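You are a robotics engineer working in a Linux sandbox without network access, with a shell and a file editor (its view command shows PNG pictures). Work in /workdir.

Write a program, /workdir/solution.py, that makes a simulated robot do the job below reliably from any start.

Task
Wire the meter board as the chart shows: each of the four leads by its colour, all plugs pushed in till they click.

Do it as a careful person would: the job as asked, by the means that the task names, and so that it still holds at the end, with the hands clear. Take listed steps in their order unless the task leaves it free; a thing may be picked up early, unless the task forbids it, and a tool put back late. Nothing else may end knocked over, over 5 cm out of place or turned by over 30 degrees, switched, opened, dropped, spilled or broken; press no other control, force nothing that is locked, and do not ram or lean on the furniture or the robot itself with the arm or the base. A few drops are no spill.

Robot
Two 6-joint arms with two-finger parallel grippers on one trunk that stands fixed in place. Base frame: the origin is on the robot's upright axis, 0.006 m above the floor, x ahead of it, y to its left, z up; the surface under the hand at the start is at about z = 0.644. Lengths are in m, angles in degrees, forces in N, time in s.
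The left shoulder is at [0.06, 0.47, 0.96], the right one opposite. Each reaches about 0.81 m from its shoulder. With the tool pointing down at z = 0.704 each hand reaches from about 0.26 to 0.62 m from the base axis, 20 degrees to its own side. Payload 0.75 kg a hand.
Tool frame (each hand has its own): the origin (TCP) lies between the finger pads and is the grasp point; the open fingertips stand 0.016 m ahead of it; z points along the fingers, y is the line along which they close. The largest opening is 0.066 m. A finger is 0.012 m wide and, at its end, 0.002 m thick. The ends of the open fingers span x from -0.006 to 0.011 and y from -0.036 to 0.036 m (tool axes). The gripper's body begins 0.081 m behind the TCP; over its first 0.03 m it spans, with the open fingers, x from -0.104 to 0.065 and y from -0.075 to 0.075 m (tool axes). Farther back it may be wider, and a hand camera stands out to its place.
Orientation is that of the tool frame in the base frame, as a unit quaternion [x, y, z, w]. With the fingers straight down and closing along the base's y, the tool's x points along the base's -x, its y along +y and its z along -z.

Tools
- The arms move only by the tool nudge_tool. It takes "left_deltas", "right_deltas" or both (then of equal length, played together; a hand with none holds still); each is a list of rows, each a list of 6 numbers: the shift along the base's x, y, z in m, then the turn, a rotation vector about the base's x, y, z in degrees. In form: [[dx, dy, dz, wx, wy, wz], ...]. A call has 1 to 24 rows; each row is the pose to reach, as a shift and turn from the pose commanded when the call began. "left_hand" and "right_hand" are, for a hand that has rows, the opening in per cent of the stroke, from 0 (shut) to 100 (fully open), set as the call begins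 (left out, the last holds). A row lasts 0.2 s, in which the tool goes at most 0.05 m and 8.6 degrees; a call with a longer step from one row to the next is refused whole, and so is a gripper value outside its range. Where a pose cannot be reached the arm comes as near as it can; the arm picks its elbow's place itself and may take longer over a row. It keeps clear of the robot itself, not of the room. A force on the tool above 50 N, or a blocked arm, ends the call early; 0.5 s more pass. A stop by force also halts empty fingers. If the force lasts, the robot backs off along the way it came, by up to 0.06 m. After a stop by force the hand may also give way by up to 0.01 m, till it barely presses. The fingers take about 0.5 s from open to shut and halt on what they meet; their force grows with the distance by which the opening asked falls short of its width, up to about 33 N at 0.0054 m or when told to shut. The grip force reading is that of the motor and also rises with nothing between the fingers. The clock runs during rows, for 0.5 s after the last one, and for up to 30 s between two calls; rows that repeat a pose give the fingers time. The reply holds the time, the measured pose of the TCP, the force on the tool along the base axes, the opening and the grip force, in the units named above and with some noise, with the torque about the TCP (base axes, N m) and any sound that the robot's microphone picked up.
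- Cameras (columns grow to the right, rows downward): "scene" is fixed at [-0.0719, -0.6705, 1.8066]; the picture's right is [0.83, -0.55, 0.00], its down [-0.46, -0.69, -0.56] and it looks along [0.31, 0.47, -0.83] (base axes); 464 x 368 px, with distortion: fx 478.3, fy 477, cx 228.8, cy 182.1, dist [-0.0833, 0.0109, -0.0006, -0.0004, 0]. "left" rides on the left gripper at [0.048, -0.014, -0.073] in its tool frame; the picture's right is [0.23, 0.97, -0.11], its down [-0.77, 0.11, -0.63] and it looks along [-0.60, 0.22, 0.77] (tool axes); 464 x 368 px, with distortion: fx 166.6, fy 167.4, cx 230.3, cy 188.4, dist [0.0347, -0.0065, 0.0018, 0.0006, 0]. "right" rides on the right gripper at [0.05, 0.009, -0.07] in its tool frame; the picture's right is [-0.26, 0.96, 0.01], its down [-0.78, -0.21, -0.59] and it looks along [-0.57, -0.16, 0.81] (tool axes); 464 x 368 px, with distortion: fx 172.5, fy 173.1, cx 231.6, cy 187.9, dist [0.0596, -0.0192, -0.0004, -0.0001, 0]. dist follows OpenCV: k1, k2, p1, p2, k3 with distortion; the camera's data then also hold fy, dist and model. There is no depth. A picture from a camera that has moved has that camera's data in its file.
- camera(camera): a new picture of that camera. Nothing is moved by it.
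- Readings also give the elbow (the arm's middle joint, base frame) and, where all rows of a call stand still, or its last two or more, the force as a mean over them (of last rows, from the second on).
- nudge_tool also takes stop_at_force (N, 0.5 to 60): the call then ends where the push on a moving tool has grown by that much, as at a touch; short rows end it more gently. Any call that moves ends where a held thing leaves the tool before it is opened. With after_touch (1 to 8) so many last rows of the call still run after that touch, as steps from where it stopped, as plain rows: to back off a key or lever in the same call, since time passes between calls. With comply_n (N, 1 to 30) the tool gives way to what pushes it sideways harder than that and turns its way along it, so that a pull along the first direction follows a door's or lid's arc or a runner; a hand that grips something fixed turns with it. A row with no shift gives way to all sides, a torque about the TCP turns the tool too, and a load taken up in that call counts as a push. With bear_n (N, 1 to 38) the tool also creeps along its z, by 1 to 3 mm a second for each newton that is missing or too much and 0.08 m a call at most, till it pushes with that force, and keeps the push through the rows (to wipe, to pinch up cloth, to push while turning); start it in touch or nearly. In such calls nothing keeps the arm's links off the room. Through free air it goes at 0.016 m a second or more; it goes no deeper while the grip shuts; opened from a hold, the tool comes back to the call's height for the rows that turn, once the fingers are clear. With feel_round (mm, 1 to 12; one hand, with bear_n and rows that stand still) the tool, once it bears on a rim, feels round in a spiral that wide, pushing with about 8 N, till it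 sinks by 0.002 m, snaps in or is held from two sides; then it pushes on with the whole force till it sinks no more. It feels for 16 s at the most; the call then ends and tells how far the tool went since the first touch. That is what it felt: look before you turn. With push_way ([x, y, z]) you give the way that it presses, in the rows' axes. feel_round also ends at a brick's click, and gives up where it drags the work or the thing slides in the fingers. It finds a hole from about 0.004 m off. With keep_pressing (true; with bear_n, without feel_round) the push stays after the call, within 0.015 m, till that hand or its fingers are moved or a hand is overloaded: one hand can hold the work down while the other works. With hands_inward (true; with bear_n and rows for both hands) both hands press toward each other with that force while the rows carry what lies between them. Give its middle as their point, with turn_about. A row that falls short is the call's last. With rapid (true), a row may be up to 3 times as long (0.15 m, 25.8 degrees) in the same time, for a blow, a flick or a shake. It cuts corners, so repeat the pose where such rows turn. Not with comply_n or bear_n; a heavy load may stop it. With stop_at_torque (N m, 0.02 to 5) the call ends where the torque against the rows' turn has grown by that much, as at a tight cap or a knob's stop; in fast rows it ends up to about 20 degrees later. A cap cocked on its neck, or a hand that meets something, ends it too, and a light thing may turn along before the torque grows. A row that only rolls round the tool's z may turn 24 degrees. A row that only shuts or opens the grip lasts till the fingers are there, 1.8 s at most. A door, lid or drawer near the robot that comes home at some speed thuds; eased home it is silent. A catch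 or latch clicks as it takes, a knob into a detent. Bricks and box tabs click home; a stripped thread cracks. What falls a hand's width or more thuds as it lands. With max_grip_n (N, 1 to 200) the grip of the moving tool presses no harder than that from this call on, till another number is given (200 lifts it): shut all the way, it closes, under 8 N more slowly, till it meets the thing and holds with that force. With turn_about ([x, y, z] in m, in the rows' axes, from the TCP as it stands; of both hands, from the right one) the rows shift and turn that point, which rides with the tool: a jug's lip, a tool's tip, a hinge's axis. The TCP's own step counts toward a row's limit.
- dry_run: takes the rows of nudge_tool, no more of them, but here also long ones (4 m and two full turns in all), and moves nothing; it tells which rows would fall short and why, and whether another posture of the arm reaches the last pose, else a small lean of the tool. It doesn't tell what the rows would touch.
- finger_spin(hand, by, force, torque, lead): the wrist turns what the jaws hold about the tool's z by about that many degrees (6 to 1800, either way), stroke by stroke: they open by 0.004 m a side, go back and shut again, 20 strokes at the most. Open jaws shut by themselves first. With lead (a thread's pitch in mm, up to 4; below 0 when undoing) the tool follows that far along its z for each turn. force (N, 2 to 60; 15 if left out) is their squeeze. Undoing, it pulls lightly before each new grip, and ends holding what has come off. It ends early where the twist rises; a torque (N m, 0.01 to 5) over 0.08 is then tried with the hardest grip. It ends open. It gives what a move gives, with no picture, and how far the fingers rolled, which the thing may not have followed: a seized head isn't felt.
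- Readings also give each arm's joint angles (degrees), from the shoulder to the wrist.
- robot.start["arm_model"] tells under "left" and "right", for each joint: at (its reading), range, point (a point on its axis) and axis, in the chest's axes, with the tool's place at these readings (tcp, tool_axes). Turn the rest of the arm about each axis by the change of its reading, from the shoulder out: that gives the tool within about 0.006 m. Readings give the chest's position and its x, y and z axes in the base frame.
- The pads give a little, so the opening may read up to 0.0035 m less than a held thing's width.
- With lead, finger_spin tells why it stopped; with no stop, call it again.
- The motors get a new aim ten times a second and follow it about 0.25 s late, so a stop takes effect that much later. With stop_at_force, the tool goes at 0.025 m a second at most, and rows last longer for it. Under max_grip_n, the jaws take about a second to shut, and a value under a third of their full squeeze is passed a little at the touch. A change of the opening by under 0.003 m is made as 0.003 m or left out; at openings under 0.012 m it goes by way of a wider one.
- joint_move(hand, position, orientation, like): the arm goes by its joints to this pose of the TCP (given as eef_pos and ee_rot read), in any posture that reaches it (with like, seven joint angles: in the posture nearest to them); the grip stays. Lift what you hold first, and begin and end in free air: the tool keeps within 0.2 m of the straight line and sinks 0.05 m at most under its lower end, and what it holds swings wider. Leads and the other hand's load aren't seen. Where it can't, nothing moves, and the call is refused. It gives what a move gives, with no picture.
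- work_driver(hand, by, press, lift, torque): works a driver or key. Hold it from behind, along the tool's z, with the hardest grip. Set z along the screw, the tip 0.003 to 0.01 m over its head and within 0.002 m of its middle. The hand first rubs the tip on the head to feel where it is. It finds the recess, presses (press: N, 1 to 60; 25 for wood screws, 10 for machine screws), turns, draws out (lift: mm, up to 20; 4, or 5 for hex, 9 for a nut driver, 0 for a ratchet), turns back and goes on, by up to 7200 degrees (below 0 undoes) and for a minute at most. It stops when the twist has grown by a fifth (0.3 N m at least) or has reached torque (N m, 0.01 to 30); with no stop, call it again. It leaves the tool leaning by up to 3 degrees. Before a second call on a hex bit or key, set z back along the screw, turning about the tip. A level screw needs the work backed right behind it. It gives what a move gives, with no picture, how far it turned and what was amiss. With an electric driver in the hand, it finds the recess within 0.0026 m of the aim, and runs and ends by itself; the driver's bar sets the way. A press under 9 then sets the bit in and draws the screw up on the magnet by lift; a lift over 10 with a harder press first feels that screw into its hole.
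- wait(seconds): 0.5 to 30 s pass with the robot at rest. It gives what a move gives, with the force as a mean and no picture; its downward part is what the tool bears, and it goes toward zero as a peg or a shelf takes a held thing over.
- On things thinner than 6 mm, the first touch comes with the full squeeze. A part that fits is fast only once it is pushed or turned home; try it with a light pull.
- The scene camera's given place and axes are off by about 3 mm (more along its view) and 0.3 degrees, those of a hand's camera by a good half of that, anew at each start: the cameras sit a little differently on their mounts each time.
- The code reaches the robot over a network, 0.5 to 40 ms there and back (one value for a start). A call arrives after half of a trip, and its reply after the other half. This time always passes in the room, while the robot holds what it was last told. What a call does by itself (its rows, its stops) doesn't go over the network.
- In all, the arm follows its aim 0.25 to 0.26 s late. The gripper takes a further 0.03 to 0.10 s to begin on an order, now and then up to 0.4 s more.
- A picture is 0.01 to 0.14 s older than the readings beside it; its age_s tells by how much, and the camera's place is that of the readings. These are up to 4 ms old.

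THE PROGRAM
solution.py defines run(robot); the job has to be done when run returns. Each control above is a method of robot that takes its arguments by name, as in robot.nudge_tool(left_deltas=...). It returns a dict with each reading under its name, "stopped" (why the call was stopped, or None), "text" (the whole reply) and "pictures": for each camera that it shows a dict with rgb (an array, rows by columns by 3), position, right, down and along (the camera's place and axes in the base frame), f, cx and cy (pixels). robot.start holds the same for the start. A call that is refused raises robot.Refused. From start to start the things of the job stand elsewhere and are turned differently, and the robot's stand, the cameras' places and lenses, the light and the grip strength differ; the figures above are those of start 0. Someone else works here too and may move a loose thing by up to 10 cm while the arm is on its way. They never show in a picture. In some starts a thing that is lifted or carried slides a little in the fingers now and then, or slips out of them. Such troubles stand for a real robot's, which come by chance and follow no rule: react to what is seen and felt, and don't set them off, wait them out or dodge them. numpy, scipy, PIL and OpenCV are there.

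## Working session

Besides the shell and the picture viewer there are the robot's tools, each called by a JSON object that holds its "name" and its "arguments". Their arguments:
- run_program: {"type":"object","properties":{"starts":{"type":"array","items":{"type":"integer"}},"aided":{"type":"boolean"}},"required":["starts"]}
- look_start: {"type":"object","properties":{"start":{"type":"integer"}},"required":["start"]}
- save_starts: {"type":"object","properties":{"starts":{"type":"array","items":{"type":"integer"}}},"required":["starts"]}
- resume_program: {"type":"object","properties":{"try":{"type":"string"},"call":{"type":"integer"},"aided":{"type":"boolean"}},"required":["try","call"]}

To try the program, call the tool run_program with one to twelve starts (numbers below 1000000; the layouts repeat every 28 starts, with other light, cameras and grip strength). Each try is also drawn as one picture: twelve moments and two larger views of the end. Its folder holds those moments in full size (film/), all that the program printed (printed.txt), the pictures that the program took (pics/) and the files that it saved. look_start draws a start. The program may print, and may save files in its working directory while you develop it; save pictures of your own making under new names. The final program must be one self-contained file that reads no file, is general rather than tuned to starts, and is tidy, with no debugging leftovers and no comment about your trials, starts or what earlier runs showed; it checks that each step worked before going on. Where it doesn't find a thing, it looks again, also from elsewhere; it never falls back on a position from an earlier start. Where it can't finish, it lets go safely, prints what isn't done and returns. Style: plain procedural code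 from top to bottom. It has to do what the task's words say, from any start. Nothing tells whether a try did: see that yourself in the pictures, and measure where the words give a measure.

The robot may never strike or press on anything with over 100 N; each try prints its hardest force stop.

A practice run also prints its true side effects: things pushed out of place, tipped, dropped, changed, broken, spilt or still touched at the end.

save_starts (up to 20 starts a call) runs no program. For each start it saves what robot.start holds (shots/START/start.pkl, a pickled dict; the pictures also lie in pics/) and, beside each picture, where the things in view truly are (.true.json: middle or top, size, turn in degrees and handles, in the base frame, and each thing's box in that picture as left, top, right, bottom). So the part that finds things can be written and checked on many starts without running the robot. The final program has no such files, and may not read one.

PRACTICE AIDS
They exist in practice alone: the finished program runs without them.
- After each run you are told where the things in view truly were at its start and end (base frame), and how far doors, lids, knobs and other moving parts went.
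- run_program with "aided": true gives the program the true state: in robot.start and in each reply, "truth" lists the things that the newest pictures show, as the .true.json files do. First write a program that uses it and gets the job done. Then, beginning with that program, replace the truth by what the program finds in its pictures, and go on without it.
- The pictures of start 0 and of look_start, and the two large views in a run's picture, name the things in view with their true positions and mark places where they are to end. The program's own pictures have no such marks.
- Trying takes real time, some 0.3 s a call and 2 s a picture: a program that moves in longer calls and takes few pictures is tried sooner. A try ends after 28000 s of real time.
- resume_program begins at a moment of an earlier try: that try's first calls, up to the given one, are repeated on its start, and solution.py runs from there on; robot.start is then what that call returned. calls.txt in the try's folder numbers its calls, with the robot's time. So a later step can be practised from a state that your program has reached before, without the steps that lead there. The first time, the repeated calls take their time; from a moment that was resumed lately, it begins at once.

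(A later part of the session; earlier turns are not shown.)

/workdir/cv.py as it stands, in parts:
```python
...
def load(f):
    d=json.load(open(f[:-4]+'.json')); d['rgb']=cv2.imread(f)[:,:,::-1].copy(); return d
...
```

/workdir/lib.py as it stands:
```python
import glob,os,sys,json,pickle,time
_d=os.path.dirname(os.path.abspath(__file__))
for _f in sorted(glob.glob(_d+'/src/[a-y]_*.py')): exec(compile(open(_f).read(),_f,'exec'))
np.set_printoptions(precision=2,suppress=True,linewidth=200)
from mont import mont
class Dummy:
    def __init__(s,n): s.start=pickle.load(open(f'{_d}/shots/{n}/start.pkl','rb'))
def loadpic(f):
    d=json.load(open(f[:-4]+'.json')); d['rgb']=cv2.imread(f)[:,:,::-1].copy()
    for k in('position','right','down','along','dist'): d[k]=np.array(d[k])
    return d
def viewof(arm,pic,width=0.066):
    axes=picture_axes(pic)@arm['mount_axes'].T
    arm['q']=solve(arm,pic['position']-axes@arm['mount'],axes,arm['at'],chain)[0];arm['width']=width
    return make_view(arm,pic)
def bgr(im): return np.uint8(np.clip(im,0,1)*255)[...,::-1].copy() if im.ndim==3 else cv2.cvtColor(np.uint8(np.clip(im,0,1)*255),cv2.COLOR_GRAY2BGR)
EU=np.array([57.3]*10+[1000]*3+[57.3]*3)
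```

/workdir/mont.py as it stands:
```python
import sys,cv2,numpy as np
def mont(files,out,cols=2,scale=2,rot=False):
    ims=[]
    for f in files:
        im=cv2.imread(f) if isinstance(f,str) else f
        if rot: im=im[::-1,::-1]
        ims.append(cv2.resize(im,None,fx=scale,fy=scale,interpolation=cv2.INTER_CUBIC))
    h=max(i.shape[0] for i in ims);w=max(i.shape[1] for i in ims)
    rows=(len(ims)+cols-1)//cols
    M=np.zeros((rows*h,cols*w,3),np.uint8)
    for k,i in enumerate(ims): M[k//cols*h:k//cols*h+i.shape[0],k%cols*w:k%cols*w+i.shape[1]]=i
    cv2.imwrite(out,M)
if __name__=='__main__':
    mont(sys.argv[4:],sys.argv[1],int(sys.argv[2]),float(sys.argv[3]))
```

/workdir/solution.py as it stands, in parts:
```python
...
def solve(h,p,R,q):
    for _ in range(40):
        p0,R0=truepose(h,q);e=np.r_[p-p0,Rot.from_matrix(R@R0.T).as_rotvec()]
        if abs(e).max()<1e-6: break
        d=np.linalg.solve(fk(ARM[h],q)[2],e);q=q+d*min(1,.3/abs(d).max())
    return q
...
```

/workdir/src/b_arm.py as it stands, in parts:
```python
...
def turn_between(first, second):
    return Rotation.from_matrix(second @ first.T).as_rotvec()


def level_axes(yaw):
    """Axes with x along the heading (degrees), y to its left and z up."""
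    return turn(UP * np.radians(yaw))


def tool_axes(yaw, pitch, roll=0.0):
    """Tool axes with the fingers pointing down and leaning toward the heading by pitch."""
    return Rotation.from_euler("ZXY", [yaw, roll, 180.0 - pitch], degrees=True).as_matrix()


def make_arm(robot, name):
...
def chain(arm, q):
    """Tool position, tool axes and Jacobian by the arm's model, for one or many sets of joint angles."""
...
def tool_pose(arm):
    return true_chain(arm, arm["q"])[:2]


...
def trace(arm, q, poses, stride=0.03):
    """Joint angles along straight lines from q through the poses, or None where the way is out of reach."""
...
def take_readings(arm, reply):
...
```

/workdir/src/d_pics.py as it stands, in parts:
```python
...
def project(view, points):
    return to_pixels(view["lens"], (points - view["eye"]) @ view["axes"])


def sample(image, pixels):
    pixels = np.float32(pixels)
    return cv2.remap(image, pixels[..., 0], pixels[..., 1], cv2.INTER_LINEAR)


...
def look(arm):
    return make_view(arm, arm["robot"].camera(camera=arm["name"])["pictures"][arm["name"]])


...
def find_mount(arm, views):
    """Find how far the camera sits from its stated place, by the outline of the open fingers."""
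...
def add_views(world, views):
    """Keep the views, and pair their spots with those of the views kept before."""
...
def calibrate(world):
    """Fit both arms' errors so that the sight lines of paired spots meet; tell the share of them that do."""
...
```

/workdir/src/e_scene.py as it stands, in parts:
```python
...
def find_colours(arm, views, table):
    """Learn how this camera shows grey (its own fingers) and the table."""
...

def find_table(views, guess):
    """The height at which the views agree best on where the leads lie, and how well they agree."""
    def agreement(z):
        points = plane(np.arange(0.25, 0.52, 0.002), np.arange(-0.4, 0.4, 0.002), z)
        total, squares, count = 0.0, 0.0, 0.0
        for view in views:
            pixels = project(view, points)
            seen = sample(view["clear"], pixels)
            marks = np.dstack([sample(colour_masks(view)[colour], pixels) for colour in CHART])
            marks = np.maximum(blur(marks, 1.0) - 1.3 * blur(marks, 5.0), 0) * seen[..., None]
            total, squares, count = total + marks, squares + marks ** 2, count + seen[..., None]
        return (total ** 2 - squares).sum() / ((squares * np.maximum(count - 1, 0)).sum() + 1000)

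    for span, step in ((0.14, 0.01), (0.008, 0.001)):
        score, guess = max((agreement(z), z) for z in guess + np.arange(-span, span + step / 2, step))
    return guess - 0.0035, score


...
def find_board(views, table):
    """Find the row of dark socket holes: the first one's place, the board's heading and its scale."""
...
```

View /workdir/v/a.png

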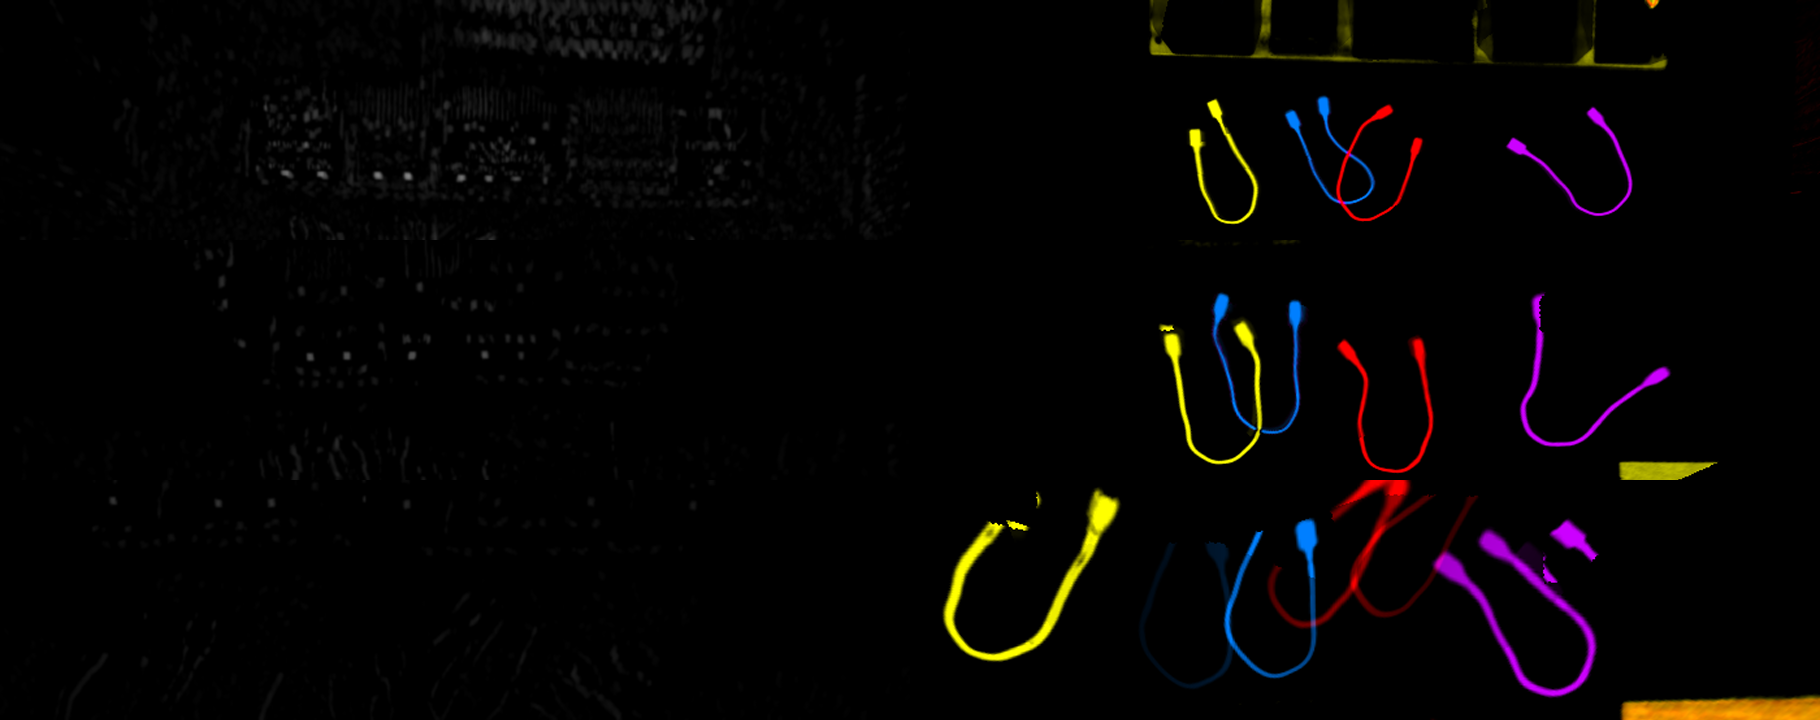

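```bash
cd /workdir && python3 - <<'EOF'
import pickle,glob,re
seen=set()
def walk(x):
    if isinstance(x,dict) and 'text' in x:
        for l in x['text'].split('\n')+['STOPPED '+str(x.get('stopped'))]:
            k=re.sub(r'[-\d.]+','#',l)[:90]
            if k not in seen and not l.startswith(('left_','right_','chest')): seen.add(k);print(l[:400])
    elif isinstance(x,(list,tuple)):
        for y in x: walk(y)
for f in glob.glob('runs/*/log.pkl'): walk(pickle.load(open(f,'rb')))
EOF
grep -rhi "short" runs/*/printed.txt runs/*/out.txt | cut -c1-400 | head -5; head -5 runs/008_start0/calls.txt | cut -c1-200
```

```text
time_s: 0.0
STOPPED None
left joints allow a turn about the tool's z of: [210.0, -140.0]
taken
heard: snap
stops so far: 1, the hardest at 50 N
stopped in row 1 (left hand): the force on the tool passed its limit at 50 N (the readings are from after the stop); the commanded pose is now the measured one
STOPPED stopped in row 1 (left hand): the force on the tool passed its limit at 50 N (the readings are from after the stop); the commanded pose is now the measured one
right joints allow a turn about the tool's z of: [120.0, -230.0]
{'stopped': None, 'text': 'left hand would fall short: row 2 (row 2: the arm is stretched; short by 0.222 m and 0.0 degrees; no clear posture reaches the last pose from here)', 'left hand would fall short': 'row 2 (row 2: the arm is stretched; short by 0.222 m and 0.0 degrees; no clear posture reaches the last pose from here)', 'truth': [{'name': 'yellow patch lead', 'centre': [0.288, 0.21, 0.647]
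{'stopped': None, 'text': "left hand would fall short: row 1 (row 1: the arm would meet the robot's body; short by 0.098 m and 12.0 degrees; no clear posture reaches the last pose from here; it does with the tool turned by [0.0, 30.0, 0.0] degrees about the base axes)", 'left hand would fall short': "row 1 (row 1: the arm would meet the robot's body; short by 0.098 m and 12.0 degrees; no clear pos
{'stopped': None, 'text': 'left hand would fall short: row 2 (row 2: the arm is stretched; short by 0.163 m and 0.0 degrees; no clear posture reaches the last pose from here)', 'left hand would fall short': 'row 2 (row 2: the arm is stretched; short by 0.163 m and 0.0 degrees; no clear posture reaches the last pose from here)', 'truth': [{'name': 'yellow patch lead', 'centre': [0.303, 0.205, 0.771
{'stopped': None, 'text': "left hand would fall short: row 1 (row 1: the arm would meet the robot's body; short by 0.118 m and 13.0 degrees; no clear posture reaches the last pose from here)", 'left hand would fall short': "row 1 (row 1: the arm would meet the robot's body; short by 0.118 m and 13.0 degrees; no clear posture reaches the last pose from here)", 'truth': [{'name': 'yellow patch lead'
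1 1.6 s joint_move
2 2.7 s joint_move
3 3.8 s nudge_tool
4 3.8 s camera
5 5.3 s nudge_tool
```

```bash
cd /workdir && df -h . | tail -1; cat > src/c_move.py <<'EOF'


# ---------------------------------------------------------------- moving

def rows_for(arm, aims):
    """The rows that take the commanded pose through these joint aims."""
    origin, origin_axes, _ = chain(arm, arm["aim"])
    positions, axes, _ = chain(arm, np.array(aims))
    return np.c_[positions - origin, np.degrees(turn_between(origin_axes, axes))].tolist()


def send(arm, aims, opening=None):
    """Command the joint aims in turn, in steps that the robot accepts; tell whether all were carried out."""
    steps = []
    for before, after in zip([arm["aim"], *aims], aims):
        positions, axes, _ = chain(arm, np.array([before, after]))
        size = max(np.linalg.norm(positions[1] - positions[0]) / 0.042, np.linalg.norm(turn_between(*axes)) / 0.125)
        steps.extend(np.linspace(before, after, int(size) + 2)[1:])
    arm["opening"] = arm["opening"] if opening is None else float(np.clip(opening, 0, 100))
    for first in range(0, len(steps), 24):
        part = steps[first:first + 24]
        reply = arm["robot"].nudge_tool(**{arm["name"] + "_deltas": rows_for(arm, part),
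                                           arm["name"] + "_hand": arm["opening"]})
        take_readings(arm, reply)
        arm["aim"] = part[-1]
        if reply["stopped"] or "short" in reply["text"] or "commanded pose" in reply["text"]:
            arm["aim"], arm["synced"] = arm["q"], False
            return False
    return True


def swing(arm, q):
    """Go to q by the joints, which also makes the commanded pose known again; only in free air."""
    aim = q - arm["lag"][:, 0]
    position, axes, _ = chain(arm, aim)
    try:
        reply = arm["robot"].joint_move(hand=arm["name"], position=position.tolist(),
                                        orientation=Rotation.from_matrix(axes).as_quat().tolist(),
                                        like=np.insert(np.degrees(aim), 2, 0.0).tolist())
    except arm["robot"].Refused:
        return False
    take_readings(arm, reply)
    arm["synced"] = not reply["stopped"]
    arm["aim"] = aim if arm["synced"] else arm["q"]
    return arm["synced"]


def learn_lag(arm, ways, distance):
    """Update each joint's sag and friction lag from where it came to rest after moving its way (0: not moved)."""
    for joint, way in enumerate(ways):
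        doubt = arm["lag_doubt"][joint]
        doubt += np.diag([1.0, 0.2]) * (FRICTION_LAG[joint] * (0.03 + 1.5 * distance)) ** 2
        if way:
            mix = np.array([1.0, -way])
            gain = doubt @ mix / (mix @ doubt @ mix + np.radians(0.08 if joint < 3 else 0.16) ** 2)
            surprise = arm["q"][joint] - arm["aim"][joint] - arm["lag"][joint] @ mix
            arm["lag"][joint] += gain * np.clip(surprise, -FRICTION_LAG[joint], FRICTION_LAG[joint])
            doubt -= np.outer(gain, mix @ doubt)


def move(arm, poses, opening=None, stride=0.03, free=True):
    """Move the tool along straight lines through the poses, aiming each joint ahead by its lag."""
    start, path = tool_pose(arm)[0], trace(arm, arm["q"], poses, stride)
    if path is None:
        return False
    sag, lag = arm["lag"].T
    offset = np.clip(arm["q"] - arm["aim"], sag - np.abs(lag), sag + np.abs(lag))
    aims, ways, turning_points, before = [], np.zeros(6), arm["q"], arm["q"]
    for q in path:
        moving = np.abs(q - before) > 0.001
        turning_points = np.where(moving & (np.sign(q - before) != ways), before, turning_points)
        ways, before = np.where(moving, np.sign(q - before), ways), np.where(moving, q, before)
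        offset = np.where(moving, sag - ways * lag, offset)
        aims.append(q - offset)
    done = send(arm, aims, opening)
    if done and free and arm["synced"]:
        moved = (arm["q"] - turning_points) * ways > np.radians(0.4)
        learn_lag(arm, ways * moved, np.linalg.norm(poses[-1][0] - start))
    return done


def awkwardness(arm, q):
    """0 for an easy posture, 1 or more for a stretched arm, a straight wrist or a joint near its stop."""
    tcp, axes, _ = chain(arm, q)
    wrist = tcp + axes @ ((arm["points"][4] - arm["tcp"]) @ arm["tool"])
    stretch = np.linalg.norm(wrist - arm["points"][1], axis=-1)
    room = np.minimum(q - arm["range"][:, 0], arm["range"][:, 1] - q).min(-1)
    return (np.maximum((stretch - 0.55) / 0.045, 0) ** 2 + np.maximum((0.55 - q[..., 4]) / 0.42, 0) ** 2
            + np.maximum((0.2 - room) / 0.15, 0) ** 2)


def reachable(arm, poses):
    """Whether the arm can follow straight lines through the poses, by its model and by the robot's own check."""
    corners = [arm["q"]]
    limit = max(1.0, awkwardness(arm, arm["q"]) + 0.1)
    for pose in poses:
        path = trace(arm, corners[-1], [pose], 0.05)
        if path is None or awkwardness(arm, path).max() > limit:
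            return False
        corners.append(path[-1])
    try:
        return "short" not in arm["robot"].dry_run(**{arm["name"] + "_deltas": rows_for(arm, corners[1:])})["text"]
    except arm["robot"].Refused:
        return False


def route(start, goal, height):
    """Poses that lead from one pose up to a height, across, and down to the other."""
    raised = [(np.r_[position[:2], max(position[2], height)], axes) for position, axes in (start, goal)]
    return [*raised, goal]


def travel(arm, goal, height, opening=None):
    """Go to a pose in free air, crossing at the given height or above; tell whether the hand got there."""
    if not arm["synced"]:
        if tool_pose(arm)[0][2] < height:
            move(arm, route(tool_pose(arm), goal, height)[:1])
        swing(arm, arm["q"])
    poses = route(tool_pose(arm), goal, height)
    return reachable(arm, poses) and move(arm, poses, opening, 0.036)
EOF
cat > src/h_survey.py <<'EOF'


# ---------------------------------------------------------------- the survey

def own_views(world, arm):
    return [view for view in world["views"] if view["arm"] is arm]


def park(world, arm):
    """Take the hand up and aside, out of the other one's way."""
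    for x, y, rise in ((0.33, 0.40, 0.30), (0.36, 0.36, 0.26), (0.38, 0.33, 0.20)):
        place = np.array([x, y * arm["side"], world["table"] + rise])
        if np.linalg.norm(tool_pose(arm)[0] - place) < 0.02 \
                or travel(arm, (place, tool_axes(-15 * arm["side"], 15)), world["table"] + 0.1):
            return


def take_turn(world, arm):
    """Make this arm the working one."""
    for other in world["arms"]:
        if other is not arm:
            park(world, other)


def look_from(world, arm, poses, height):
    """The views from those of the poses that the arm can reach."""
    return [look(arm) for pose in poses if travel(arm, pose, world["table"] + height, 100)]


def side_poses(world, arm, rows):
    """Poses for an arm from rows of x, y, height over the table, yaw, pitch and roll given for the left arm."""
    side = arm["side"]
    return [(np.array([x, y * side, world["table"] + z]), tool_axes(yaw * side, pitch, roll * side))
            for x, y, z, yaw, pitch, roll in rows]


def survey_table(world):
    """Calibrate the arms on views from above and find the table's height."""
    rows = np.array([[0.42, 0.25, 0.21, 10, 0, -12], [0.36, 0.10, 0.22, 20, 20, 0], [0.33, 0.16, 0.29, -10, 5, 10],
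                     [0.34, 0.28, 0.21, -35, 20, -8], [0.38, 0.33, 0.30, -15, 15, 0]])
    for arm in world["arms"]:
        swing(arm, solve(arm, *side_poses(world, arm, rows[-1:])[0], arm["q"])[0])
    for shift in ([0, 0, 0, 0, 0, 0], [0.03, 0, 0, -10, 8, 0], [-0.03, 0, 0.01, 10, 5, 0]):
        for arm in world["arms"]:
            views = look_from(world, arm, side_poses(world, arm, rows + shift), 0.2)
            if views and "colours" not in arm:
                find_mount(arm, views)
                find_colours(arm, views, world["table"])
            add_views(world, views)
        if calibrate(world) > 0.35 and min(len(own_views(world, arm)) for arm in world["arms"]) >= 4:
            height, agreement = find_table(world["views"], world["table"])
            if agreement > 0.4:
                world["table"] = height
                return True
    return False


def survey_board(world):
    """Find the board from nearer by."""
    rows = np.array([[0.38, 0.30, 0.14, -10, 15, 0], [0.36, 0.17, 0.12, 10, 25, 0], [0.37, 0.06, 0.14, 0, 25, 0]])
    for shift in ([0, 0, 0, 0, 0, 0], [0.05, 0.04, 0, 0, 5, 0], [0.03, -0.03, 0, -15, 10, 0]):
        for arm in world["arms"]:
            take_turn(world, arm)
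            add_views(world, look_from(world, arm, side_poses(world, arm, rows + shift), 0.12))
        calibrate(world)
        world["table"] = find_table(world["views"], world["table"], 0.01)[0]
        world["board"] = find_board(world["views"], world["table"])
        if world["board"]["score"] > 0.3:
            return True
    return False


def socket_guess(world, name):
    board = world["board"]
    return board["first"] - level_axes(board["yaw"])[:, 1] * SOCKETS[name][0] * MM * board["scale"]


def look_at_socket(world, arm, name, stands):
    """Take close views of a socket; each stand is the tool's place from it (mm: before, left, above)."""
    yaw = world["board"]["yaw"]
    for stand in stands:
        place = socket_guess(world, name) + level_axes(yaw) @ (np.multiply(stand, [-1, 1, 1]) * MM)
        poses = [(place, tool_axes(yaw, pitch)) for pitch in (25, 32, 18, 39, 45, 12)]
        poses.sort(key=lambda pose: round(awkwardness(arm, solve(arm, *pose, arm["q"])[0]) * 2))
        if any(travel(arm, pose, place[2], 100) for pose in poses):
            add_views(world, [look(arm)])


def survey_sockets(world):
    """Look closely at each socket of the chart with the hand on its side."""
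    names = [name for pair in CHART.values() for name in pair]
    for arm in world["arms"][::-1]:
        take_turn(world, arm)
        for name in sorted(names, key=lambda name: abs(socket_guess(world, name)[1])):
            if socket_guess(world, name)[1] * arm["side"] > 0:
                look_at_socket(world, arm, name, [(60, 0, 70), (45, 0, 15)])
    calibrate(world)
EOF
python3 - <<'EOF'
s=open('/workdir/src/e_scene.py').read()
s=s.replace("def find_table(views, guess):","def find_table(views, guess, doubt=0.14):").replace("((0.14, 0.01), (0.008, 0.001))","((doubt, 0.01), (0.008, 0.001))")
open('/workdir/src/e_scene.py','w').write(s)
EOF
cat > devwrap.py <<'EOF'


import pickle, time, traceback, sys
np.set_printoptions(precision=2, suppress=True, linewidth=220)
_LOG = []; _OUT = [sys.stdout]
def P(*a): print('[%d]' % len(_LOG), *a, file=_OUT[0], flush=True)
class _Rec:
    def __init__(s, r): s.r = r; s.start = r.start; s.Refused = r.Refused
    def __getattr__(s, n):
        def f(**k):
            try: r = getattr(s.r, n)(**k)
            except s.Refused as e:
                _LOG.append((n, k, str(e))); P('REFUSED', n, str(e)[:200]); raise
            d = dict(r)
            if d.get('pictures'): d['pictures'] = {c: dict(p, rgb=cv2.imencode('.png', p['rgb'])[1]) for c, p in d['pictures'].items()}
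            _LOG.append((n, k, d)); s.last = r
            x = [l for l in r['text'].split('\n') if not l.startswith(('left_', 'right_', 'chest', 'time_s', 'left joints', 'right joints', 'taken', 'every row', 'stops so far'))]
            if x: P('>>', n, str(x)[:260])
            return r
        return f
_run = run
def run(robot):
    _OUT[0] = open('out.txt', 'w'); t = time.time()
    try: _run(_Rec(robot))
    except Exception: P(traceback.format_exc()); print('CRASH')
    finally:
        P('real', round(time.time() - t)); pickle.dump((robot.start, _LOG), open('log.pkl', 'wb'))
EOF
cat > build.py <<'EOF'
import glob,sys
# build.py dev|final [main file]
mode=sys.argv[1];main=sys.argv[2] if len(sys.argv)>2 else 'src/z_main.py'
s=''.join(open(f).read() for f in sorted(glob.glob('src/[a-y]_*.py'))+[main])
if mode=='final': s=''.join(l for l in s.splitlines(True) if not l.rstrip().endswith('#D'))
else: s+=open('devwrap.py').read()
compile(s,'solution.py','exec');open('solution.py','w').write(s);print(len(s.splitlines()),'lines')
EOF
cat > exp_main.py <<'EOF'


def run(robot):
    arms = [make_arm(robot, name) for name in ("left", "right")]
    world = {"arms": arms, "views": [], "pairs": [], "table": min(arm["tcp"][2] for arm in arms) - 0.3}
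    P(survey_table(world), world['table'], len(world['views']))
    P(survey_board(world), world['table'], len(world['views']), {k: v for k, v in world['board'].items() if k != 'votes'})
    survey_sockets(world)
    P(len(world['views']))
    globals()['W'] = world
    for arm in arms:
        take_turn(world, arm)
        look_from(world, arm, side_poses(world, arm, [[0.42, 0.2, 0.2, 0, 20, 0]]), 0.1)
        T = [t for t in robot.last['truth'] if 'plug' in t['name'] and t['centre'][1] * arm['side'] > 0]
        for t in sorted(T, key=lambda t: -abs(t['centre'][1])):
            c = np.r_[t['centre'][:2], world['table']]
            for pitch in (25, 35, 12, 45, 0):
                R = tool_axes(t['yaw'] + 90, pitch)
                if reachable(arm, [(c + UP * 0.1, R), (c + UP * 0.045, R)]):
                    vs = look_from(world, arm, [(c + UP * 0.1, R), (c + UP * 0.045, R)], 0.04); world.setdefault('pv', []).append((t, vs)); break
            else: pitch = None
            P(t['name'], t['centre'], t['yaw'] + 90, pitch)
EOF
python3 build.py dev exp_main.py
```

```text
/dev/vda        252G  2.0G   80G   3% /
696 lines
```

{"name": "run_program", "arguments": {"starts": [0,1,8,13], "aided": true}}

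```text
start 0: the program ran to its end; ended at 118 s after 155 calls; force stops 0; side effects: none; picture: runs/009_start0/film.png
truly, at the start (base frame, m): yellow patch lead middle [0.288, 0.21, 0.647]; yellow network plug middle [0.357, 0.258, 0.651], turned -87.0 degrees; yellow network plug middle [0.402, 0.228, 0.651], turned -67.0 degrees; blue patch lead middle [0.309, 0.04, 0.647]; blue network plug middle [0.385, 0.108, 0.651], turned -67.0 degrees; blue network plug middle [0.405, 0.06, 0.651], turned -83.0 degrees; red patch lead middle [0.29, -0.009, 0.649]; red power plug middle [0.395, -0.033, 0.65], turned -150.0 degrees; red power plug middle [0.342, -0.083, 0.65], turned -106.0 degrees; purple patch lead middle [0.29, -0.354, 0.647]; purple usb plug middle [0.341, -0.238, 0.649], turned -32.0 degrees; purple small usb plug middle [0.386, -0.359, 0.65], turned -47.0 degrees; wiring chart middle [0.703, -0.194, 0.766], turned -94.0 degrees
truly, at the end (base frame, m): yellow patch lead middle [0.288, 0.21, 0.647]; yellow network plug middle [0.357, 0.258, 0.651], turned -87.0 degrees; yellow network plug middle [0.402, 0.228, 0.651], turned -67.0 degrees; blue patch lead middle [0.309, 0.04, 0.647]; blue network plug middle [0.385, 0.108, 0.651], turned -67.0 degrees; blue network plug middle [0.405, 0.06, 0.651], turned -83.0 degrees; red patch lead middle [0.29, -0.009, 0.649]; red power plug middle [0.395, -0.033, 0.65], turned -150.0 degrees; red power plug middle [0.342, -0.083, 0.65], turned -106.0 degrees; purple patch lead middle [0.29, -0.354, 0.647]; purple usb plug middle [0.341, -0.238, 0.649], turned -32.0 degrees; purple small usb plug middle [0.386, -0.359, 0.65], turned -47.0 degrees; wiring chart middle [0.703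, -0.194, 0.766], turned -94.0 degrees

start 1: the program ran to its end; ended at 125 s after 168 calls; force stops 0; side effects: none; picture: runs/009_start1/film.png
truly, at the start (base frame, m): yellow patch lead middle [0.303, 0.205, 0.771]; yellow network plug middle [0.406, 0.276, 0.775], turned -82.0 degrees; yellow network plug middle [0.422, 0.174, 0.775], turned -61.0 degrees; blue patch lead middle [0.348, 0.148, 0.77]; blue network plug middle [0.465, 0.205, 0.775], turned -107.0 degrees; blue network plug middle [0.455, 0.098, 0.775], turned -89.0 degrees; red patch lead middle [0.294, -0.052, 0.77]; red power plug middle [0.398, 0.021, 0.774], turned -51.0 degrees; red power plug middle [0.405, -0.084, 0.774], turned -77.0 degrees; purple patch lead middle [0.338, -0.303, 0.77]; purple usb plug middle [0.478, -0.26, 0.773], turned -87.0 degrees; purple small usb plug middle [0.382, -0.436, 0.773], turned -143.0 degrees
truly, at the end (base frame, m): yellow patch lead middle [0.303, 0.205, 0.771]; yellow network plug middle [0.406, 0.276, 0.775], turned -82.0 degrees; yellow network plug middle [0.422, 0.174, 0.775], turned -61.0 degrees; blue patch lead middle [0.348, 0.148, 0.77]; blue network plug middle [0.465, 0.205, 0.775], turned -107.0 degrees; blue network plug middle [0.455, 0.098, 0.775], turned -89.0 degrees; red patch lead middle [0.294, -0.052, 0.77]; red power plug middle [0.398, 0.021, 0.774], turned -51.0 degrees; red power plug middle [0.405, -0.084, 0.774], turned -77.0 degrees; purple patch lead middle [0.338, -0.303, 0.77]; purple usb plug middle [0.478, -0.26, 0.773], turned -87.0 degrees

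start 8: the program ran to its end; ended at 125 s after 158 calls; force stops 0; side effects: none; picture: runs/009_start8/film.png
truly, at the start (base frame, m): yellow patch lead middle [0.352, 0.442, 0.849]; yellow network plug middle [0.454, 0.424, 0.853], turned -136.0 degrees; yellow network plug middle [0.44, 0.338, 0.853], turned -115.0 degrees; blue patch lead middle [0.332, 0.161, 0.849]; blue network plug middle [0.466, 0.147, 0.853], turned -115.0 degrees; blue network plug middle [0.41, 0.122, 0.853], turned -82.0 degrees; red patch lead middle [0.388, 0.006, 0.849]; red power plug middle [0.482, -0.061, 0.853], turned -143.0 degrees; red power plug middle [0.462, -0.074, 0.853], turned -119.0 degrees; purple patch lead middle [0.306, -0.225, 0.848]; purple usb plug middle [0.379, -0.129, 0.852], turned -42.0 degrees; purple small usb plug middle [0.402, -0.178, 0.851], turned -39.0 degrees
truly, at the end (base frame, m): yellow patch lead middle [0.352, 0.442, 0.849]; yellow network plug middle [0.454, 0.424, 0.853], turned -136.0 degrees; yellow network plug middle [0.44, 0.338, 0.853], turned -115.0 degrees; blue patch lead middle [0.332, 0.161, 0.849]; blue network plug middle [0.466, 0.147, 0.853], turned -115.0 degrees; blue network plug middle [0.41, 0.122, 0.853], turned -82.0 degrees; red patch lead middle [0.388, 0.006, 0.849]; red power plug middle [0.482, -0.061, 0.853], turned -143.0 degrees; red power plug middle [0.462, -0.074, 0.853], turned -119.0 degrees; purple patch lead middle [0.306, -0.225, 0.848]; purple usb plug middle [0.379, -0.129, 0.852], turned -42.0 degrees; purple small usb plug middle [0.402, -0.178, 0.851], turned -39.0 degrees; wiring chart middle [0.868, 0.064, 1.005], turned -90.0 degrees; food tin middle [0.569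, -0.488, 0.911], turned 71.0 degrees; drink can middle [0.829, -0.318, 0.907], turned -127.0 degrees

start 13: the program ran to its end; ended at 114 s after 151 calls; force stops 0; side effects: none; picture: runs/009_start13/film.png
truly, at the start (base frame, m): yellow patch lead middle [0.316, 0.343, 0.662]; yellow network plug middle [0.426, 0.318, 0.666], turned -128.0 degrees; yellow network plug middle [0.348, 0.229, 0.666], turned -146.0 degrees; blue patch lead middle [0.248, 0.006, 0.664]; blue network plug middle [0.292, 0.106, 0.666], turned -60.0 degrees; blue network plug middle [0.375, 0.005, 0.666], turned -64.0 degrees; red patch lead middle [0.33, 0.002, 0.662]; red power plug middle [0.435, 0.025, 0.666], turned -101.0 degrees; red power plug middle [0.419, -0.059, 0.666], turned -101.0 degrees; purple patch lead middle [0.184, -0.127, 0.661]; purple usb plug middle [0.28, -0.112, 0.665], turned -107.0 degrees; purple small usb plug middle [0.283, -0.162, 0.665], turned -86.0 degrees
truly, at the end (base frame, m): yellow patch lead middle [0.316, 0.343, 0.662]; yellow network plug middle [0.426, 0.318, 0.666], turned -128.0 degrees; yellow network plug middle [0.348, 0.229, 0.666], turned -146.0 degrees; blue patch lead middle [0.248, 0.006, 0.664]; blue network plug middle [0.292, 0.106, 0.666], turned -60.0 degrees; blue network plug middle [0.375, 0.005, 0.666], turned -64.0 degrees; red patch lead middle [0.33, 0.002, 0.662]; red power plug middle [0.435, 0.025, 0.666], turned -101.0 degrees; red power plug middle [0.419, -0.059, 0.666], turned -101.0 degrees; purple patch lead middle [0.184, -0.127, 0.661]; purple usb plug middle [0.28, -0.112, 0.665], turned -107.0 degrees; purple small usb plug middle [0.283, -0.162, 0.665], turned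 -86.0 degrees; wiring chart middle [0.754, -0.048, 0.777], turned -93.0 degrees
```

```bash
cd /workdir; for s in 0 1 8 13; do echo == $s; cut -c1-210 runs/009_start$s/out.txt | sed 's/np.float..//g'; done
```

```text
== 0
[32] True 0.6450000000000002 10
[54] True 0.6465000000000003 16 {'score': (0.5218677), 'first': array([0.48, 0.26, 0.68]), 'yaw': (-1.2999999999999794), 'scale': (0.924)}
[104] 32
[114] yellow network plug [0.357, 0.258, 0.651] 3.0 25
[121] yellow network plug [0.402, 0.228, 0.651] 23.0 25
[128] blue network plug [0.385, 0.108, 0.651] 23.0 25
[135] blue network plug [0.405, 0.06, 0.651] 7.0 25
[147] purple small usb plug [0.386, -0.359, 0.65] 43.0 12
[155] red power plug [0.395, -0.033, 0.65] -60.0 0
[155] real 112
== 1
[32] True 0.7686000000000002 10
[54] True 0.7691000000000002 16 {'score': (0.4946883), 'first': array([0.56, 0.37, 0.81]), 'yaw': (2.300000000000029), 'scale': (1.076)}
[104] 32
[114] yellow network plug [0.406, 0.276, 0.775] 8.0 25
[121] blue network plug [0.465, 0.205, 0.775] -17.0 25
[128] yellow network plug [0.422, 0.174, 0.775] 29.0 25
[135] blue network plug [0.455, 0.098, 0.775] 1.0 25
[142] red power plug [0.398, 0.021, 0.774] 39.0 25
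[154] purple small usb plug [0.382, -0.436, 0.773] -53.0 25
[161] purple usb plug [0.478, -0.26, 0.773] 3.0 25
[168] red power plug [0.405, -0.084, 0.774] 13.0 25
[168] real 118
== 8
[32] True 0.8466000000000001 10
[54] True 0.8461000000000002 16 {'score': (0.37710384), 'first': array([0.57, 0.47, 0.88]), 'yaw': (0.20000000000002416), 'scale': (1.08)}
[101] 31
[111] yellow network plug [0.454, 0.424, 0.853] -46.0 25
[118] yellow network plug [0.44, 0.338, 0.853] -25.0 25
[125] blue network plug [0.466, 0.147, 0.853] -25.0 25
[132] blue network plug [0.41, 0.122, 0.853] 8.0 25
[144] purple small usb plug [0.402, -0.178, 0.851] 51.0 25
[151] purple usb plug [0.379, -0.129, 0.852] 48.0 25
[158] red power plug [0.462, -0.074, 0.853] -29.0 25
[158] red power plug [0.482, -0.061, 0.853] -53.0 None
[158] real 115
== 13
[32] True 0.6603000000000002 10
[54] True 0.6608000000000003 16 {'score': (0.50084877), 'first': array([0.49, 0.37, 0.7 ]), 'yaw': (-2.4999999999999822), 'scale': (0.9440000000000001)}
[104] 32
[114] yellow network plug [0.426, 0.318, 0.666] -38.0 12
[121] yellow network plug [0.348, 0.229, 0.666] -56.0 25
[121] blue network plug [0.292, 0.106, 0.666] 30.0 None
[121] red power plug [0.435, 0.025, 0.666] -11.0 None
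[121] blue network plug [0.375, 0.005, 0.666] 26.0 None
[127] >> dry_run ["right hand would fall short: row 2 (row 2: the arm would meet the robot's body; short by 0.018 m and 0.0 degrees; another posture of the arm reaches the last pose)"]
[128] >> dry_run ["right hand would fall short: row 1, 2 (row 1: the arm would meet the robot's body; short by 0.006 m and 0.0 degrees; no clear posture reaches the last pose from here; it does with the tool tu
[135] purple small usb plug [0.283, -0.162, 0.665] 4.0 12
[136] >> dry_run ["right hand would fall short: row 2 (row 2: the arm would meet the robot's body; short by 0.009 m and 0.0 degrees; another posture of the arm reaches the last pose)"]
[137] >> dry_run ["right hand would fall short: row 2 (row 2: the arm would meet the robot's body; short by 0.043 m and 0.0 degrees; no clear posture reaches the last pose from here; it does with the tool turne
[144] purple usb plug [0.28, -0.112, 0.665] -17.0 12
[151] red power plug [0.419, -0.059, 0.666] -11.0 25
[151] real 107
```

```bash
cd /workdir && cat >> lib.py <<'EOF'
class Done(BaseException): pass
def rundir(r): return glob.glob(f'{_d}/runs/{r.replace("_","_start") if "start" not in r else r}')[0]
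class Replay:
    class Refused(Exception): pass
    def __init__(s,r,stop=None): s.start,s.log=pickle.load(open(rundir(r)+'/log.pkl','rb'));s.i=0;s.stop=stop or len(s.log)
    def __getattr__(s,n):
        if n.startswith('__'): raise AttributeError(n)
        def f(**k):
            while n!='dry_run' and s.i<s.stop and s.log[s.i][0]=='dry_run': s.i+=1
            if s.i>=s.stop: raise Done()
            if n=='dry_run' and s.log[s.i][0]!=n: return {'text':'every row is in reach'}
            m,kk,r=s.log[s.i];s.i+=1
            if m!=n: print('DIVERGED at',s.i,m,n);raise Done()
            if isinstance(r,str): raise s.Refused(r)
            r=dict(r)
            if r.get('pictures'): r['pictures']={c:dict(p,rgb=cv2.imdecode(p['rgb'],1)) for c,p in r['pictures'].items()}
            s.last=r;return r
        return f
VERB=[0]
def P(*a):
    if VERB[0]: print(*a)
def replay(r,main='src/z_main.py',stop=None):
    exec(compile(open(f'{_d}/{main}').read(),main,'exec'),globals());rb=Replay(r,stop)
    try: run(rb)
    except Done: pass
    return W
def strip(W):
    for a in W['arms']: a['robot']=None
    return W
COL=dict(yellow=(1,1,0),blue=(0,.5,1),red=(1,0,0),purple=(.8,0,1))
EOF
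cat > t6.py <<'EOF'
from lib import *
for s in(0,1,8,13):
    t=time.time();W=replay(f'009_{s}','exp_main.py');print(time.time()-t)
    for a in W['arms']: print(a['error']*EU,np.degrees(a['lag'].T).ravel())
    pickle.dump(strip(W),open(f'v/w{s}.pkl','wb'))
for t,vs in W['pv']: print(t['name'],[np.degrees(v['q']).round() for v in vs])
EOF
python3 t6.py; cat > t7.py <<'EOF'
from lib import *
rows=[]
for s in(0,1,8,13):
    W=pickle.load(open(f'v/w{s}.pkl','rb'));A=level_axes(W['board']['yaw']);r=[[],[]]
    for n in [n for p in CHART.values() for n in p]:
        g=socket_guess(W,n);vs=sorted(W['views'],key=lambda v:np.linalg.norm((v['eye']-g)*[1,3,1]))[:2]
        u=np.arange(14,-14,-.125)*MM;G=g+u[:,None,None]*UP+u[:,None]*A[:,1]
        for k in(0,1): r[k].append(bgr(sample(vs[k]['rgb'],project(vs[k],G[30:-30]))))
    rows+=r[0]+r[1]
mont(rows,'v/a.png',8,1)
EOF
python3 t7.py
```

```text
13.99221658706665
[ 1.85  0.09 -0.01 -5.88 -1.14  0.49  0.04 -0.01 -0.03  0.01 -1.72 -0.15 -0.94 -0.27 -0.06 -0.03] [ 0.12  0.36  0.12  0.03 -0.06 -0.01  0.17  1.05  0.43  0.17  0.24  0.23]
[-0.47  0.07  0.02  2.18 -0.76 -2.39  0.09  0.19  0.03  0.07  1.72  0.15  0.94 -0.14 -0.27 -0.01] [ 0.07  0.88  0.35 -0.23  0.1   0.4   0.13  0.48  0.4   0.17  0.25  0.28]
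14.769543170928955
[ 0.52 -0.18 -0.02 -0.73 -1.65  0.13 -0.08 -0.06 -0.05 -0.06 -0.23 -1.34  0.39 -0.06 -0.1   0.01] [ 0.06  0.66  0.39  0.13  0.08 -0.13  0.17  0.84  0.48  0.13  0.18  0.15]
[ 0.2  -0.2   0.16 -1.37 -0.49 -2.44  0.07  0.06  0.12  0.08  0.23  1.34 -0.39 -0.12 -0.2  -0.  ] [ 0.08  0.85  0.54 -0.02 -0.08  0.21  0.12  0.67  0.5   0.3   0.26  0.29]
13.689651250839233
[ 0.29 -0.04 -0.01  0.2  -1.1  -1.99  0.06  0.04  0.17  0.   -1.24  0.88 -2.01 -0.11 -0.29 -0.03] [-0.13  0.29  0.57  0.15  0.03 -0.08  0.2   0.55  0.41  0.17  0.23  0.25]
[-1.37 -0.17  0.14  3.15  1.    0.69 -0.13  0.13 -0.03  0.15  1.24 -0.88  2.01 -0.08  0.06 -0.02] [-0.06  1.28  0.41  0.16 -0.   -0.08  0.18  0.9   0.39  0.16  0.3   0.17]
12.809077262878418
[ 0.37 -0.14 -0.12 -2.34  1.15 -1.57 -0.09  0.25  0.   -0.04 -1.17 -0.59  1.01 -0.03 -0.18  0.01] [0.11 0.41 0.38 0.01 0.03 0.09 0.17 0.83 0.48 0.26 0.24 0.28]
[-1.2  -0.41 -0.21  4.    1.01 -1.72 -0.06  0.48 -0.04  0.21  1.17  0.59 -1.01 -0.05 -0.19 -0.04] [-0.03  1.37  0.18  0.05  0.17 -0.02  0.12  1.01  0.37  0.13  0.23  0.15]
yellow network plug [array([ 20.,  27., 119.,  11.,  22., -23.]), array([ 20.,  36., 118.,  17.,  14., -30.])]
yellow network plug [array([  35.,   23.,  132.,   85.,    7., -100.]), array([  35.,   34.,  131.,  136.,   11., -152.])]
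purple small usb plug [array([ 61.,  26., 120., -25.,  28.,  75.]), array([ 60.,  35., 119., -32.,  21.,  82.])]
purple usb plug [array([ 65.,  34., 106., -22.,  40.,  96.]), array([ 65.,  41., 105., -25.,  34., 100.])]
red power plug [array([ 58.,  49.,  78., -35.,  48.,  89.]), array([ 58.,  55.,  76., -38.,  44.,  93.])]
```

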